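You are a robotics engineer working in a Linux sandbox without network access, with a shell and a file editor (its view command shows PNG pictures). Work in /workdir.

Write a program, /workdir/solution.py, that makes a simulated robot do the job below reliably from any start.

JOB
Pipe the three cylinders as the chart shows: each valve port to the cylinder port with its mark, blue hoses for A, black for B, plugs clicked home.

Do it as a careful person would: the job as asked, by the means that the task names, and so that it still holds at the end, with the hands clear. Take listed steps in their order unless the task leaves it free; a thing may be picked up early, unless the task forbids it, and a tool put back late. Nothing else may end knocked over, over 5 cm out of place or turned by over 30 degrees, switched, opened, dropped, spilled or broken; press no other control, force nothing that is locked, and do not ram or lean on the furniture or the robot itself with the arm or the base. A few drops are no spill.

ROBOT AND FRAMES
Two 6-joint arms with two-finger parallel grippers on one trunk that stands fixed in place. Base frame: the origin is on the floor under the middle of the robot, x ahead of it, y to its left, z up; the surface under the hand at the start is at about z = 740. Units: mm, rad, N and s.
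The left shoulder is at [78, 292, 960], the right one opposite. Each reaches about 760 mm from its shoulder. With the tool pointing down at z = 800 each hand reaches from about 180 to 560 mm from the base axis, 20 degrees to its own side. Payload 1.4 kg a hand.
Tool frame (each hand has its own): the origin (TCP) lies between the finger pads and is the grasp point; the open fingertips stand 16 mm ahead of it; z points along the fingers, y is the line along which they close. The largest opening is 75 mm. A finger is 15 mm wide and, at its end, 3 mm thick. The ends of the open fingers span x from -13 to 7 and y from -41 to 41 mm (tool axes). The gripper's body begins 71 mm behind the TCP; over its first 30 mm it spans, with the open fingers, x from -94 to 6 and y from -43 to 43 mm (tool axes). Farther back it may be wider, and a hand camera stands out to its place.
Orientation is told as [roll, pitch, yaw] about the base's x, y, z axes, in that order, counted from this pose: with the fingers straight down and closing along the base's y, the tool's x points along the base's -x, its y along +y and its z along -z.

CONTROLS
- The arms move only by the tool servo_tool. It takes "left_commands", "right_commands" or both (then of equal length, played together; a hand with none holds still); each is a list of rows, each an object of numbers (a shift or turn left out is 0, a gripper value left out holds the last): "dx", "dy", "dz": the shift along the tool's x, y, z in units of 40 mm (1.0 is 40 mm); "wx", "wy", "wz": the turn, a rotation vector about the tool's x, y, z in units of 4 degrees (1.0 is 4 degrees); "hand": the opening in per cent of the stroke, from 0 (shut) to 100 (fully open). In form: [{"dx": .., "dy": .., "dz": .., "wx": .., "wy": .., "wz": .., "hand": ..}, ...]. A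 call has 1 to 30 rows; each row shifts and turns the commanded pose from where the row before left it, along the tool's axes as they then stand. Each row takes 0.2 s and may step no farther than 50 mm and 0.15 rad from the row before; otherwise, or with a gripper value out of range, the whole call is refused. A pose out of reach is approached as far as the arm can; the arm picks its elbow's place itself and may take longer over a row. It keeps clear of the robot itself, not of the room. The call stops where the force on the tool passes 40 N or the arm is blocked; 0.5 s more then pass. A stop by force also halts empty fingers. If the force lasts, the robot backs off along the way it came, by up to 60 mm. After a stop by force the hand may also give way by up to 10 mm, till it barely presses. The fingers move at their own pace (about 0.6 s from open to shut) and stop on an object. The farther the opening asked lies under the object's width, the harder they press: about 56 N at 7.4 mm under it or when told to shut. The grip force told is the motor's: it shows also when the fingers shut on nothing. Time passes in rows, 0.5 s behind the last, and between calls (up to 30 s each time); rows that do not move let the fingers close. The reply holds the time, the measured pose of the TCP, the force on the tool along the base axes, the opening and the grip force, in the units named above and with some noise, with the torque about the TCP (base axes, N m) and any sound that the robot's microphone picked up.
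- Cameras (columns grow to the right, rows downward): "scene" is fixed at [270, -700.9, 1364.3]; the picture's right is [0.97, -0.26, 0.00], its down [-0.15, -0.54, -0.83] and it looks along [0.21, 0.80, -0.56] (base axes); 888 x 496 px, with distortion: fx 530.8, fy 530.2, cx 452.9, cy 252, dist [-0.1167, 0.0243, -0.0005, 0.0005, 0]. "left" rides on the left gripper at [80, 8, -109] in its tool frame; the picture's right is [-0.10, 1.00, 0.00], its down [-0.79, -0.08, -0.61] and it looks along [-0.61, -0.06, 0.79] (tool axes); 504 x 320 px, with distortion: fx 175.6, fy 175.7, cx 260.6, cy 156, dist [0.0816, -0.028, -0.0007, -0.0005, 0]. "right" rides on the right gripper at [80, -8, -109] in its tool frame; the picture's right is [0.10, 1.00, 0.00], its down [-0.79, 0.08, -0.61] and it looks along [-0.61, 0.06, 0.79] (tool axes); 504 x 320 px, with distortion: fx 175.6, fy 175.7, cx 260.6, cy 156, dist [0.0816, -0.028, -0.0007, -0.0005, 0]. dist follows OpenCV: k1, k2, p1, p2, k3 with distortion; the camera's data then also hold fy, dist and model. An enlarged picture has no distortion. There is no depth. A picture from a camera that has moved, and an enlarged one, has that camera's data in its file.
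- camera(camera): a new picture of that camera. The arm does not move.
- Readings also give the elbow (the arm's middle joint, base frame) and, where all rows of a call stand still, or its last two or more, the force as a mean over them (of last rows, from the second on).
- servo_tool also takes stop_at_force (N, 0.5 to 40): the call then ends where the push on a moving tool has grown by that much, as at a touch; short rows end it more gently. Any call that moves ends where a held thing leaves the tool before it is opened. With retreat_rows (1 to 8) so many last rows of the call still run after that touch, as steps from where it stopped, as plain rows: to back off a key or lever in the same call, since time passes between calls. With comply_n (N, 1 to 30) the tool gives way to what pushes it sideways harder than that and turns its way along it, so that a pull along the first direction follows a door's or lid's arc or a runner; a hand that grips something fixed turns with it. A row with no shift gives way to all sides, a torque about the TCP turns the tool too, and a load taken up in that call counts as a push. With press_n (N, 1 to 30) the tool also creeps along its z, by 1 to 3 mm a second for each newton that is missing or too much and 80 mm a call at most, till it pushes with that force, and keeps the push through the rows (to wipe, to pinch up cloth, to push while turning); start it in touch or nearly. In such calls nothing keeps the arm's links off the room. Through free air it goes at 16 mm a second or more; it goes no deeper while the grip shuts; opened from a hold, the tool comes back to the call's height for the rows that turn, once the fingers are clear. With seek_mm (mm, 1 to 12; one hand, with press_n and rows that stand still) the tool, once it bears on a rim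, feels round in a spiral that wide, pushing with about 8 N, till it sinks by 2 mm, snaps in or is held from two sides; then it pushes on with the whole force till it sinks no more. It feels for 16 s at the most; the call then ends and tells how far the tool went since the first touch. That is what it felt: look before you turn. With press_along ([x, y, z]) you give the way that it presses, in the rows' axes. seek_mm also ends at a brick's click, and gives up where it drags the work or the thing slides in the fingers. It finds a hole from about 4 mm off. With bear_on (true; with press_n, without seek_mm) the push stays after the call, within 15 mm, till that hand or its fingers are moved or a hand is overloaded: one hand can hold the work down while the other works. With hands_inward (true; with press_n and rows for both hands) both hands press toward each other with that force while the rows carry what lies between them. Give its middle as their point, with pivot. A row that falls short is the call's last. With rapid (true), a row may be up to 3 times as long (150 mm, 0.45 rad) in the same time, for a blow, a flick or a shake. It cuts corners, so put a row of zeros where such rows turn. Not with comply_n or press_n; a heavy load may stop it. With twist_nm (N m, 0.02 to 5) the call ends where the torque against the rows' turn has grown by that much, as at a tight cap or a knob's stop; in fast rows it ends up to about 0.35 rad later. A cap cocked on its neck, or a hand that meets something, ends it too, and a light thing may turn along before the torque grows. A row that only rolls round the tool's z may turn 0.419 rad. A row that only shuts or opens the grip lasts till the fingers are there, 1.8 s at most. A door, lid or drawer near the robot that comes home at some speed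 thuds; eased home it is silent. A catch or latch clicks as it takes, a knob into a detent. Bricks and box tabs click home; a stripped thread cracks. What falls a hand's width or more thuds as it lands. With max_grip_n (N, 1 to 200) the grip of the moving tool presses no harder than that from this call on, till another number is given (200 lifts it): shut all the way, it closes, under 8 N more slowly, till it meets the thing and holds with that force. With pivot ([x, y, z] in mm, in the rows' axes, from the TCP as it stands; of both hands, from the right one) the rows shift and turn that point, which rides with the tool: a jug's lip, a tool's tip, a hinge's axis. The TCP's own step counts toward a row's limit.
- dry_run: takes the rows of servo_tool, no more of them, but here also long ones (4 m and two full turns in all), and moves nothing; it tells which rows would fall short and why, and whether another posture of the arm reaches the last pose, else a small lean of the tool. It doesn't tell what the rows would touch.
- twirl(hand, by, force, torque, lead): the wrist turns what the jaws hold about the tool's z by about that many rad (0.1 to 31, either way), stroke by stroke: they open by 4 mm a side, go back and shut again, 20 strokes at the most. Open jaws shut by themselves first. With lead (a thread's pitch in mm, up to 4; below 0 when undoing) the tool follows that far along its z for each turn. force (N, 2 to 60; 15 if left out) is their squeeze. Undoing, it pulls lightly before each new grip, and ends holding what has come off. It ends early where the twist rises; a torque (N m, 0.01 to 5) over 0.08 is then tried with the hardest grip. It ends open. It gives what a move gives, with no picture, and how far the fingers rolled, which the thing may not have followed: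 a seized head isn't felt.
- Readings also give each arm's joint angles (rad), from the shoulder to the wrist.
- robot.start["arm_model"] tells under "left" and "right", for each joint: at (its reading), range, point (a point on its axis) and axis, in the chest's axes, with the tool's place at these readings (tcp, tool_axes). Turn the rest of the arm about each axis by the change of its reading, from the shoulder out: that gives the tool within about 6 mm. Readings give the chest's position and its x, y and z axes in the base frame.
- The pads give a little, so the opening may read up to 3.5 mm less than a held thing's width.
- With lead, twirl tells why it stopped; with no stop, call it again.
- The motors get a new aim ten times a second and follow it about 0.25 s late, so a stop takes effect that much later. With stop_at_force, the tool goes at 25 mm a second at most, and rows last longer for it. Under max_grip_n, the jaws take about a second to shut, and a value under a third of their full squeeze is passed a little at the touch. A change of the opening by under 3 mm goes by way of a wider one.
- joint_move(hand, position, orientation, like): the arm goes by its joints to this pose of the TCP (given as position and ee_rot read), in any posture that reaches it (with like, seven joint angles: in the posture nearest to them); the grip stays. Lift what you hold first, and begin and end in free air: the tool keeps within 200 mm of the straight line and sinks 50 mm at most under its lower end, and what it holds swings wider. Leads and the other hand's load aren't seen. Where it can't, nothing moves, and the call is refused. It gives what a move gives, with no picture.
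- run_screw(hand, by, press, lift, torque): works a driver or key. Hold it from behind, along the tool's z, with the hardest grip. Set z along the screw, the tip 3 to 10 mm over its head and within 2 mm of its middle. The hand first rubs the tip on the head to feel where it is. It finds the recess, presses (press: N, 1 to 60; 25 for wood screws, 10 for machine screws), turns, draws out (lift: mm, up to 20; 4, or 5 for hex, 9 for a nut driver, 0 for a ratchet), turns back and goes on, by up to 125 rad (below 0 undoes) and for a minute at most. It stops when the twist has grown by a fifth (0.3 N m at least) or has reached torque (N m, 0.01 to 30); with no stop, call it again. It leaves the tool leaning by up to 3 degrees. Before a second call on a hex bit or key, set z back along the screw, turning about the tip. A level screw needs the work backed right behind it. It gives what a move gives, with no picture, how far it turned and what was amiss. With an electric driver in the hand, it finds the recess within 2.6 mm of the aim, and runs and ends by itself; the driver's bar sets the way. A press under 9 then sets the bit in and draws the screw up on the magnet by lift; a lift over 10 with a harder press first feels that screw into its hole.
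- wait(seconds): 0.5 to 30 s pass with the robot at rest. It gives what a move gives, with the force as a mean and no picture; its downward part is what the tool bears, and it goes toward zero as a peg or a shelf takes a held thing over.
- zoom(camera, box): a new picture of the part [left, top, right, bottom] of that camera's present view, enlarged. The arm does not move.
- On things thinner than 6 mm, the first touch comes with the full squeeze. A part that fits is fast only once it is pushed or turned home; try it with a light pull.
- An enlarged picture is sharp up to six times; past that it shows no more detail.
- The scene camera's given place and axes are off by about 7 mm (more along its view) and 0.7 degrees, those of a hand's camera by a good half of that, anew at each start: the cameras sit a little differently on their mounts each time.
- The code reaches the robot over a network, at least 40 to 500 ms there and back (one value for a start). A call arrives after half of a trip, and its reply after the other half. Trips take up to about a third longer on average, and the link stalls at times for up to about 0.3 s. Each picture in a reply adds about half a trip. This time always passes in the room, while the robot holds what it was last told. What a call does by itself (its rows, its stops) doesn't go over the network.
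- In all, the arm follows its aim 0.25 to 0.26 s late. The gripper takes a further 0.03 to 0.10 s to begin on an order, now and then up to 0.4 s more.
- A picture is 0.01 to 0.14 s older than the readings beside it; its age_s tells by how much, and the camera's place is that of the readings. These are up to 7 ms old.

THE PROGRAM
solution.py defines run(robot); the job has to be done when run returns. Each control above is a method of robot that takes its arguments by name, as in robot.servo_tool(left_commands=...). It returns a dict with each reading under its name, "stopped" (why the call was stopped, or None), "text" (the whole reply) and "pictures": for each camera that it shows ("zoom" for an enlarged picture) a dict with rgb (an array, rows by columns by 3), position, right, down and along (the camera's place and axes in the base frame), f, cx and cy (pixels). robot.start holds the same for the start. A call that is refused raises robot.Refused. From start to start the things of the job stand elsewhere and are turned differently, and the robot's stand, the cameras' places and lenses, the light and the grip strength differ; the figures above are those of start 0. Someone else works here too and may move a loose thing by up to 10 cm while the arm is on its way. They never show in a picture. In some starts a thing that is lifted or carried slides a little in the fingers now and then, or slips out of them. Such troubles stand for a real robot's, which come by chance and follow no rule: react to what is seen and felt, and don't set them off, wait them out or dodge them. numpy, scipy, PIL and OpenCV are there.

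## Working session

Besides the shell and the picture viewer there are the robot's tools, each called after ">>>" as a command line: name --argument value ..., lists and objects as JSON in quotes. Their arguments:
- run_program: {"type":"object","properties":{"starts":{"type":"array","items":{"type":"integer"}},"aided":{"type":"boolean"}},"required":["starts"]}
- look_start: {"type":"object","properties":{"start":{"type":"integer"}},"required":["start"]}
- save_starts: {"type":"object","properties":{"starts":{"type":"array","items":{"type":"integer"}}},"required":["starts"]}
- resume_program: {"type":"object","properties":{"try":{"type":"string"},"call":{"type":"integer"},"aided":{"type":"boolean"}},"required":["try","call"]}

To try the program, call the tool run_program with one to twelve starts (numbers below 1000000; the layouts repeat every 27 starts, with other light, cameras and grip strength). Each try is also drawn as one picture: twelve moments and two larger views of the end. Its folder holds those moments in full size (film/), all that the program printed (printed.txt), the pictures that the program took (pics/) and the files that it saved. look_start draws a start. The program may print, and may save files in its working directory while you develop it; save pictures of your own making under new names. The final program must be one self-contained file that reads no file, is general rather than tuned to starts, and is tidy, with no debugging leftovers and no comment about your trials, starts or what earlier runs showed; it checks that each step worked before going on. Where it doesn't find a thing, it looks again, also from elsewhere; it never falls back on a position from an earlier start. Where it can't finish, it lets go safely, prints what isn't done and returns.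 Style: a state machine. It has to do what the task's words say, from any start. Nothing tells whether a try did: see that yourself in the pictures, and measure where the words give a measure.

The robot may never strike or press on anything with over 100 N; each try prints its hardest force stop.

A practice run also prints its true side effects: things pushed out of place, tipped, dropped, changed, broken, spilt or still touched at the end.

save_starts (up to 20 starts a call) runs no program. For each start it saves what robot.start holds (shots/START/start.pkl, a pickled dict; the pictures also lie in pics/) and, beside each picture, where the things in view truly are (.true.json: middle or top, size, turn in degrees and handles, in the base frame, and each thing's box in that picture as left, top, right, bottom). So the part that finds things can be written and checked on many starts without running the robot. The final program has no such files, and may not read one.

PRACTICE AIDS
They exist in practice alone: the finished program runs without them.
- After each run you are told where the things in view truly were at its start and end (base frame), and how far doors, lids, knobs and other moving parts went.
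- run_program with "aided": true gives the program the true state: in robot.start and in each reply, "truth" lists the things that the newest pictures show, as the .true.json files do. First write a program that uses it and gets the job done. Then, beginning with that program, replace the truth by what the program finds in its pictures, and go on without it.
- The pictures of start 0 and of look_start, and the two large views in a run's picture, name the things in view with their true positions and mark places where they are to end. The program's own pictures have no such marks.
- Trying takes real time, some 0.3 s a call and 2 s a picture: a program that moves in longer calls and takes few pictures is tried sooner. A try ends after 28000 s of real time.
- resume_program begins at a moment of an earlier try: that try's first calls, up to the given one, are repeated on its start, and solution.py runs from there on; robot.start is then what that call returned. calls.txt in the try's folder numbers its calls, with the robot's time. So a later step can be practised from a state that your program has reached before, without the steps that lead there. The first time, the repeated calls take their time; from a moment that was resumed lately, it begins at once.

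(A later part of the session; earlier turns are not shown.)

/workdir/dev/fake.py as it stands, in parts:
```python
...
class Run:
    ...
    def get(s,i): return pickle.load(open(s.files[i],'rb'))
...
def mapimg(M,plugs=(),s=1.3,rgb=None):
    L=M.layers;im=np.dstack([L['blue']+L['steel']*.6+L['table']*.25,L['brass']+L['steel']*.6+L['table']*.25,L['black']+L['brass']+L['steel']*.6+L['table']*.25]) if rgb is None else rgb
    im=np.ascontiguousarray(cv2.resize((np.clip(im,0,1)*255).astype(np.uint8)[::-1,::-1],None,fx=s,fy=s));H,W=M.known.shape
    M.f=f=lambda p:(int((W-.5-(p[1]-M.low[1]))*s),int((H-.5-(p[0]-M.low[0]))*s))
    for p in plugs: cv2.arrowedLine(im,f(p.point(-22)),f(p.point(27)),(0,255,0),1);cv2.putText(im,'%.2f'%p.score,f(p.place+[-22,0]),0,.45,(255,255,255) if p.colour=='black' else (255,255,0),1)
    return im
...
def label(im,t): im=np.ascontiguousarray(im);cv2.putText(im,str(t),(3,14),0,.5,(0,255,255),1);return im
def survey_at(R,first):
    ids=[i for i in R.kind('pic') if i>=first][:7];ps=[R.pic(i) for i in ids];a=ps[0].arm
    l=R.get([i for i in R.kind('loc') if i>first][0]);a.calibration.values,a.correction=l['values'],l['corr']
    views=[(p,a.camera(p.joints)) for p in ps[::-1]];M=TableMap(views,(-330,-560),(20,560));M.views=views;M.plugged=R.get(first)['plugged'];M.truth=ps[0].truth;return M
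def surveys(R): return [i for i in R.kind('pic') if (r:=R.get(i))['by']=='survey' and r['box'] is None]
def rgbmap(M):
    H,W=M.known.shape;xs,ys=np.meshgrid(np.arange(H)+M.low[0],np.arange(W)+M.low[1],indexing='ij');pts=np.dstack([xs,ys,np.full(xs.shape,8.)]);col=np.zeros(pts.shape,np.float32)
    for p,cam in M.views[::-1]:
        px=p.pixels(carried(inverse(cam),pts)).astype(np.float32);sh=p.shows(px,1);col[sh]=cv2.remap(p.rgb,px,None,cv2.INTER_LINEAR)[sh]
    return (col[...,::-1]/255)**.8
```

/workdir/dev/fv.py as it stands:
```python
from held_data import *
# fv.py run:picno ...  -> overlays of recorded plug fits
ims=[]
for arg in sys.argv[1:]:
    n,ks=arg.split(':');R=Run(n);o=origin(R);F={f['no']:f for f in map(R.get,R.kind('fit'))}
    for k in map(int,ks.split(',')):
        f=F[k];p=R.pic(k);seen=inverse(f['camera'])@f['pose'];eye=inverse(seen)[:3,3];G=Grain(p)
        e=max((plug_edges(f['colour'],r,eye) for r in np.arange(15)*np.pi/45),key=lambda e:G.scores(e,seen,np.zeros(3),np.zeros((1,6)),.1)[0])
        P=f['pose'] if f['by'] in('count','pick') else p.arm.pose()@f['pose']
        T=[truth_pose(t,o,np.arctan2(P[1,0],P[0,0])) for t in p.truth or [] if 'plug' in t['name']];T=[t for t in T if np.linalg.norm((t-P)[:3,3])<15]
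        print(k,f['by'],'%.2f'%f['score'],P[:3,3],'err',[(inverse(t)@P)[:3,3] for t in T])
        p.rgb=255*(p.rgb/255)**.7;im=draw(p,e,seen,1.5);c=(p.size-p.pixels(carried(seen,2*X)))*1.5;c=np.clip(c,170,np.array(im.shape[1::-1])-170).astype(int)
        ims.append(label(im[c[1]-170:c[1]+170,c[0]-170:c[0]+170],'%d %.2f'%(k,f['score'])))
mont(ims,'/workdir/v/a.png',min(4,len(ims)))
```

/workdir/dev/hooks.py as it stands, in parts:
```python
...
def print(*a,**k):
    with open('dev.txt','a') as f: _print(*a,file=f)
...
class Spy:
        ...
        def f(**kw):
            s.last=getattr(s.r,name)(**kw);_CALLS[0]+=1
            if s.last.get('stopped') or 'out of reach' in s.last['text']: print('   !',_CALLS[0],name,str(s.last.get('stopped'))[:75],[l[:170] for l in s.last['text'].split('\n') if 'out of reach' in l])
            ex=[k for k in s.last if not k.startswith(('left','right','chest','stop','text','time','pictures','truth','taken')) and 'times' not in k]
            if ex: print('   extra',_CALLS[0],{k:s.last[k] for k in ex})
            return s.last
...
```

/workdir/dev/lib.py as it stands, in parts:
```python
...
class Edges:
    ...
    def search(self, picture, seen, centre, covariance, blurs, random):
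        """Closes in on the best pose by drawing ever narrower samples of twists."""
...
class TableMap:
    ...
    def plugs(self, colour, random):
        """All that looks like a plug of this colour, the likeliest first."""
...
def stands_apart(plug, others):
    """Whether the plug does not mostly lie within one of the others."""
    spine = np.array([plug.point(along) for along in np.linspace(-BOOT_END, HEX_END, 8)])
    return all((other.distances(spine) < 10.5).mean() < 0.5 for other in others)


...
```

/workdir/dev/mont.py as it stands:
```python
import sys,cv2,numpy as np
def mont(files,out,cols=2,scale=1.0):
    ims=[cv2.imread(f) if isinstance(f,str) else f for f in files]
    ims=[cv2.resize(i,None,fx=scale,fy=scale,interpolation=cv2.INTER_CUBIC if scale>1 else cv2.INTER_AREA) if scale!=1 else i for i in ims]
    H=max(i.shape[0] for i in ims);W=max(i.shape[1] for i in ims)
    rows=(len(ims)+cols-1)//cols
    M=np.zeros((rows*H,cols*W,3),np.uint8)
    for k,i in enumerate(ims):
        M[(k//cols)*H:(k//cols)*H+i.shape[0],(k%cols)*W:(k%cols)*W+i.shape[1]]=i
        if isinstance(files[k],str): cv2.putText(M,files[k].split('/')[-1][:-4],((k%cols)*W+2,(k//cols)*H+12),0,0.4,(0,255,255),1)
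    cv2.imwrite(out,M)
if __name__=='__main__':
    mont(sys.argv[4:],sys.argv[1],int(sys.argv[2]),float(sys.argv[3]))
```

```bash
cd /workdir/dev; ls ../runs/023_start4/film | tr '\n' ' '; cat > fm.py <<'E'
import sys,glob,cv2
from mont import mont
# fm.py run:index[:x0,y0,x1,y1] ...   film frames
ims=[]
for a in sys.argv[1:]:
    p=a.split(':');f=sorted(glob.glob('/workdir/runs/%s/film/*'%p[0]))[int(p[1])];im=cv2.imread(f);print(f.split('/')[-1],im.shape)
    if len(p)>2: x0,y0,x1,y1=map(int,p[2].split(','));im=im[y0:y1,x0:x1]
    ims.append(cv2.resize(im,(660,int(660*im.shape[0]/im.shape[1]))))
mont(ims,'/workdir/v/a.png',2)
E
python3 fm.py 023_start4:-1 023_start4:-2 023_start9:-1 023_start9:-2
```

```text
00_0s.png 01_35s.png 02_61s.png 03_96s.png 04_121s.png 05_158s.png 06_212s.png 07_265s.png 08_343s.png 09_433s.png 10_534s.png 11_660s.png 11_660s.png (400, 640, 3)
10_534s.png (400, 640, 3)
11_590s.png (400, 640, 3)
10_499s.png (400, 640, 3)
```

View /workdir/v/a.png

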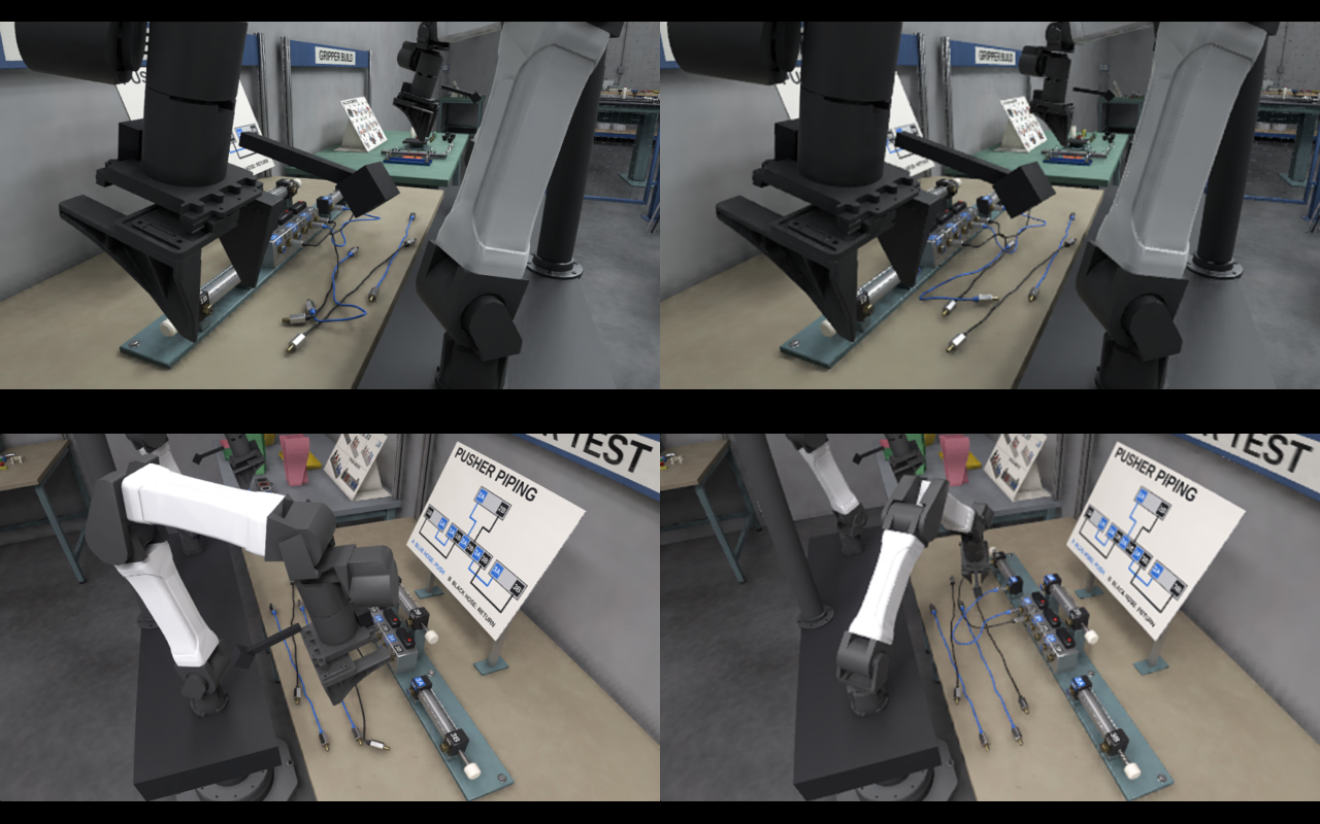

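```bash
cd /workdir/dev; cat > sv.py <<'E'
from fake import *
# sv.py run:picno ... -> rectified survey that precedes that picture
ims=[];rnd=np.random.default_rng(0)
for arg in sys.argv[1:]:
    n,k=arg.split(':');R=Run(n);S=surveys(R);first=S[int(k)] if int(k)<0 else [s for s in S if s<=int(k)][-1]
    M=survey_at(R,first);P=[]
    for p in sorted(M.plugs('blue',rnd)+M.plugs('black',rnd),key=lambda p:-p.score):
        if p.score>.6 and stands_apart(p,P): P.append(p)
    ims.append(label(mapimg(M,P,1.35,rgbmap(M))[:400,90:-90],'%s %d'%(n,first)))
mont(ims,'/workdir/v/a.png',1)
E
python3 sv.py 023_start4:344 023_start9:268 023_start5:359
```

```text
(no output)
```

View /workdir/v/a.png

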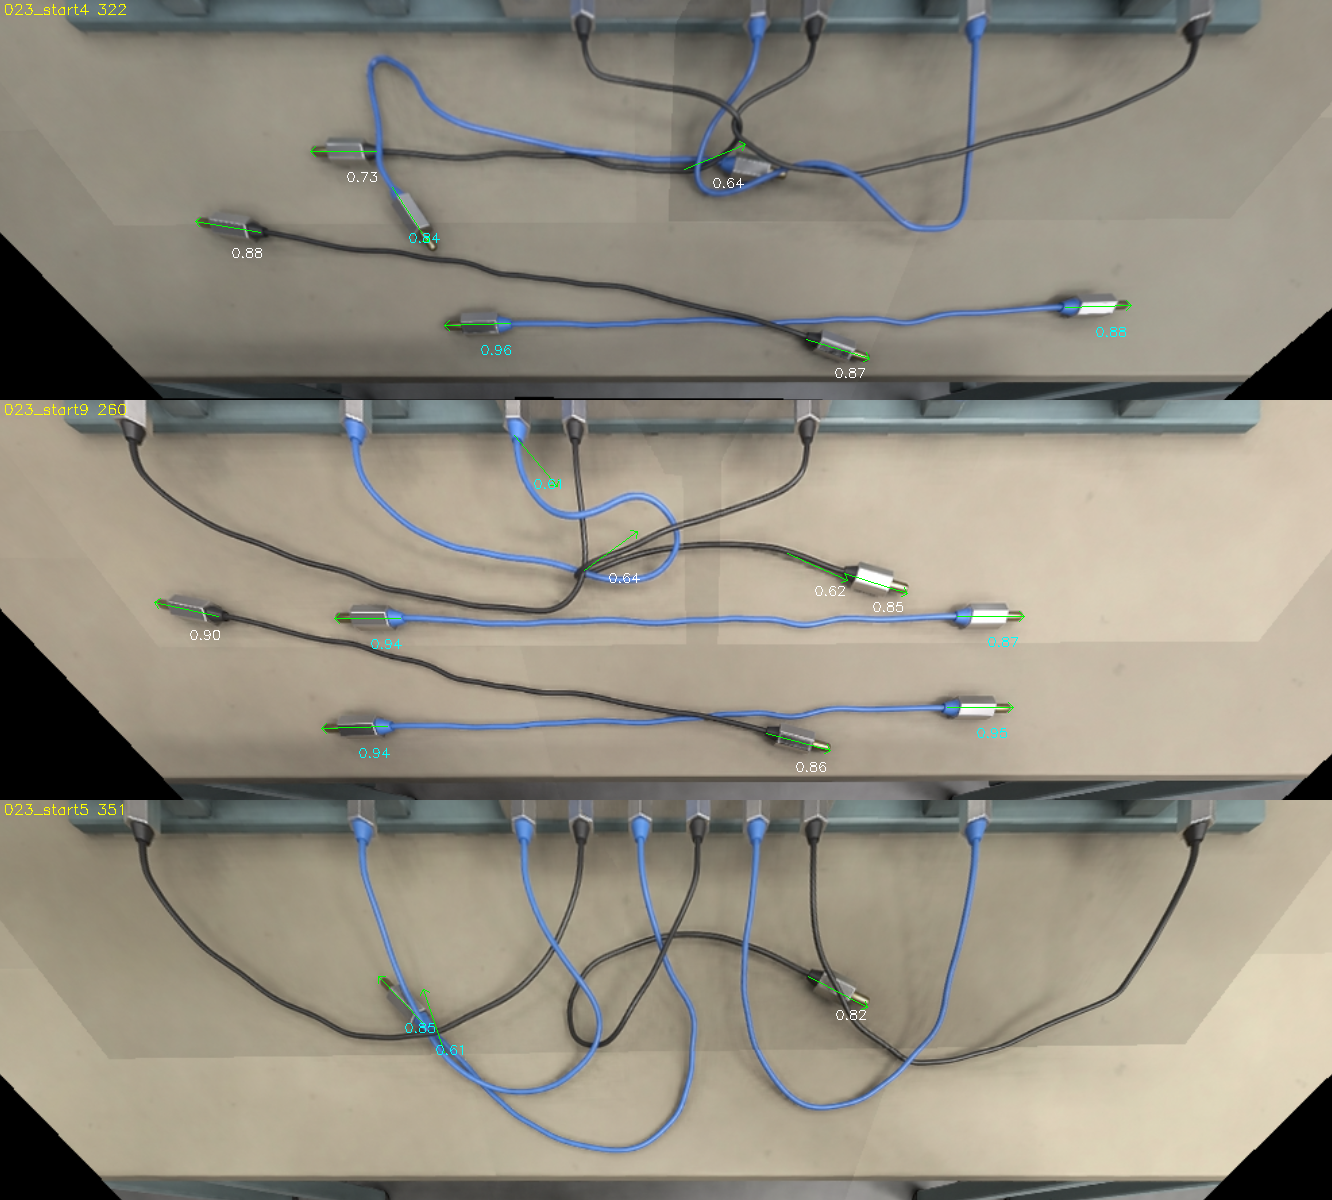

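```bash
cd /workdir/dev; grep -m1 -A3 "HOME v1B" ../runs/023_start1/dev.txt | cut -c1-100 | head -1;  grep -m2 "PLAN none" ../runs/023_start1/dev.txt | cut -c1-300; grep -B12 -m1 "slipped" ../runs/023_start2/dev.txt | grep -E "PLAN|call|!|gap|fit" | cut -c1-170; grep -B6 "fingers shut" ../runs/023_start4/dev.txt | grep -E "PLAN|!|gap|fit" | cut -c1-170; grep -A12 -E "HOME v2B" ../runs/023_start0/dev.txt | grep -E "^pick call"; python3 - <<'E'
from fake import *
R=Run('023_start1');print([s for s in surveys(R) if len(R.get(s)['plugged'])==3][:2])
E
```

```text
HOME v1B tries 0 n 3
PLAN none 1 ['blu(-215,-267,-90|0.93)', 'blu(-208,189,88|0.92)', 'bla(-196,349,93|0.90)', 'blu(-110,-374,-88|0.87)', 'bla(-170,-108,-87|0.85)', 'bla(-14,97,106|0.85)', 'blu(-133,80,93|0.84)', 'bla(-85,267,39|0.83)', 'bla(-139,248,14|0.72)']
PLAN none 2 ['blu(-215,-267,-90|0.93)', 'blu(-208,189,88|0.92)', 'bla(-196,349,93|0.90)', 'blu(-110,-374,-88|0.87)', 'bla(-170,-108,-87|0.85)', 'bla(-14,97,106|0.85)', 'blu(-133,80,93|0.84)', 'bla(-85,267,39|0.83)', 'bla(-139,248,14|0.72)']
PLAN 1s right blu(-213,157,50|0.97) sw 24 ln 12 gc 13.2 -> c2A None c 13
pick call 580 pic 390
   fit pick 392 0.72 [-3.6  0.7  0.5 -0.2 -0.2 -0.9] blu(-213,157,50|0.97)
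   ! 589 servo_tool stopped in row 9 (right hand): the held thing left the tool; the commanded  []
PLAN 5s right bla(-102,-67,-84|0.67) sw 0 ln 0 gc 7.9 -> v3B None c 8
   fit pick 120 0.32 [ -0.2   5.4  -6.2 -12.2  -2.1  -4.3] bla(-102,-67,-84|0.67)
PLAN 7s right blu(-84,16,146|0.72) sw -24 ln -12 gc 4.2 -> c1A None c 25
   fit pick 173 0.62 [ 1.  -1.1 -2.3  0.6  1.7 -1.2] blu(-84,16,146|0.72)
pick call 693 pic 494
[204, 214]
```

```bash
cd /workdir/dev; python3 sv.py 023_start1:204 023_start0:494 023_start0:760 023_start2:390; cp ../v/a.png ../v/b.png; python3 fv.py 023_start2:392 023_start4:120,173; python3 - <<'E'
import cv2,numpy as np
a=cv2.imread('/workdir/v/a.png');b=cv2.imread('/workdir/v/b.png');b=cv2.resize(b,None,fx=.77,fy=.77,interpolation=cv2.INTER_AREA);w=min(a.shape[1],b.shape[1]);cv2.imwrite('/workdir/v/a.png',np.vstack([b[:,:w],a[:,:w]]))
E
```

```text
392 pick 0.72 [-215.46  154.41    8.51] err [array([-1.29,  1.96,  0.51])]
120 pick 0.32 [-96.63 -65.83   3.07] err []
173 pick 0.62 [-83.46  17.49   9.46] err [array([ 2.36,  0.4 , -0.62])]
```

View /workdir/v/a.png

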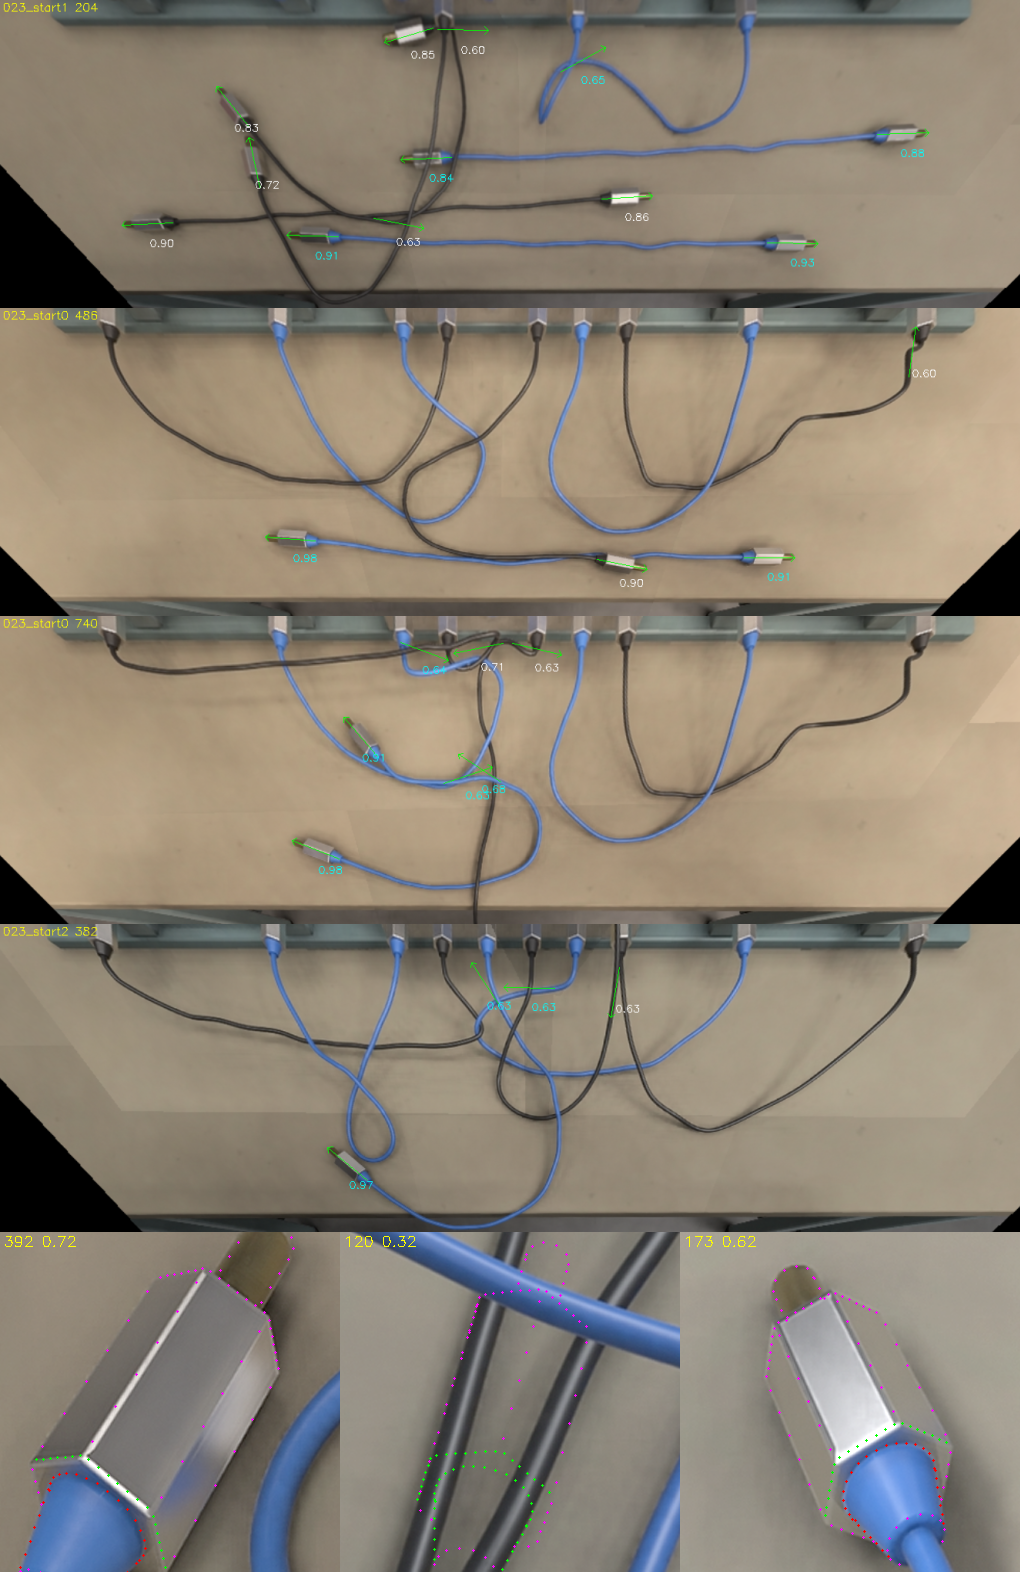

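```bash
cd /workdir/dev; cat > gs.py <<'E'
import sys,glob,re,numpy as np
np.set_printoptions(precision=1,suppress=True,linewidth=150)
G=[];S={'count':[],'pick':[],'align':[]}
for d in sorted(glob.glob('/workdir/runs/%s*'%sys.argv[1])):
    first=False
    for l in open(d+'/dev.txt'):
        if l.startswith('PLAN') and ' sw ' in l: w=l.split();sw,ln=abs(float(w[w.index('sw')+1])),abs(float(w[w.index('ln')+1]));first=True
        if l.startswith('   gap'): gap=float(l.split()[1])
        if l.startswith('   fit'):
            w=l.split();S.setdefault(w[1],[]).append(float(w[3]))
            if w[1]=='align' and first: first=False;G.append([sw,ln,gap]+[float(x) for x in re.search(r'\[(.*?)\]',l).group(1).split()])
G=np.array(G)
for k in sorted(set(map(tuple,G[:,:2]))):
    g=G[(G[:,:2]==k).all(1)];print(k[0],k[1],len(g),'mean',g[:,[2,3,5,7]].mean(0),'sd',g[:,[2,3,5,7]].std(0),'min',g[:,[2,3,5,7]].min(0),'max',g[:,[2,3,5,7]].max(0))
for k,v in S.items(): print(k,np.histogram(v,np.arange(0,.86,.05))[0])
E
python3 gs.py 023
```

```text
0.0 0.0 38 mean [15.8  0.1 -0.9 -0.5] sd [0.3 2.2 1.  1.1] min [14.  -3.4 -3.7 -5. ] max [16.3  6.1  1.   2.3]
0.0 12.0 2 mean [13.8  5.2 -4.  -3. ] sd [0.2 4.5 3.2 0.4] min [13.5  0.7 -7.3 -3.4] max [14.   9.8 -0.8 -2.6]
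0.0 22.0 2 mean [13.7  1.1 -4.   1.4] sd [0.2 1.3 3.  0.2] min [13.4 -0.2 -6.9  1.2] max [13.9  2.4 -1.   1.7]
12.0 0.0 3 mean [15.8 -0.9 -1.7 -0.4] sd [0.1 2.2 1.9 2.4] min [15.6 -3.1 -4.4 -3.3] max [15.9  2.2 -0.2  2.6]
12.0 12.0 1 mean [13.8  3.  -2.7 -0.8] sd [0. 0. 0. 0.] min [13.8  3.  -2.7 -0.8] max [13.8  3.  -2.7 -0.8]
24.0 0.0 5 mean [15.8  3.1  0.7 -0.7] sd [0.2 1.7 1.5 1. ] min [15.5  1.  -1.9 -1.9] max [16.   5.7  2.6  0.9]
count [ 0  0  6 27 70 84 17 10 25 12  9  5  9  0  0  0  0]
pick [ 0  0  3  1  1  1  1  0  0  2  8 23  7  8  3  8  1]
align [ 0  0  0  0  0  0  0  0  0  0  0  4  7 29 20 31  9]
enter [ 0  0  0  0  0  0  0  0  0  0  0  0  8 31 11 39 11]
```

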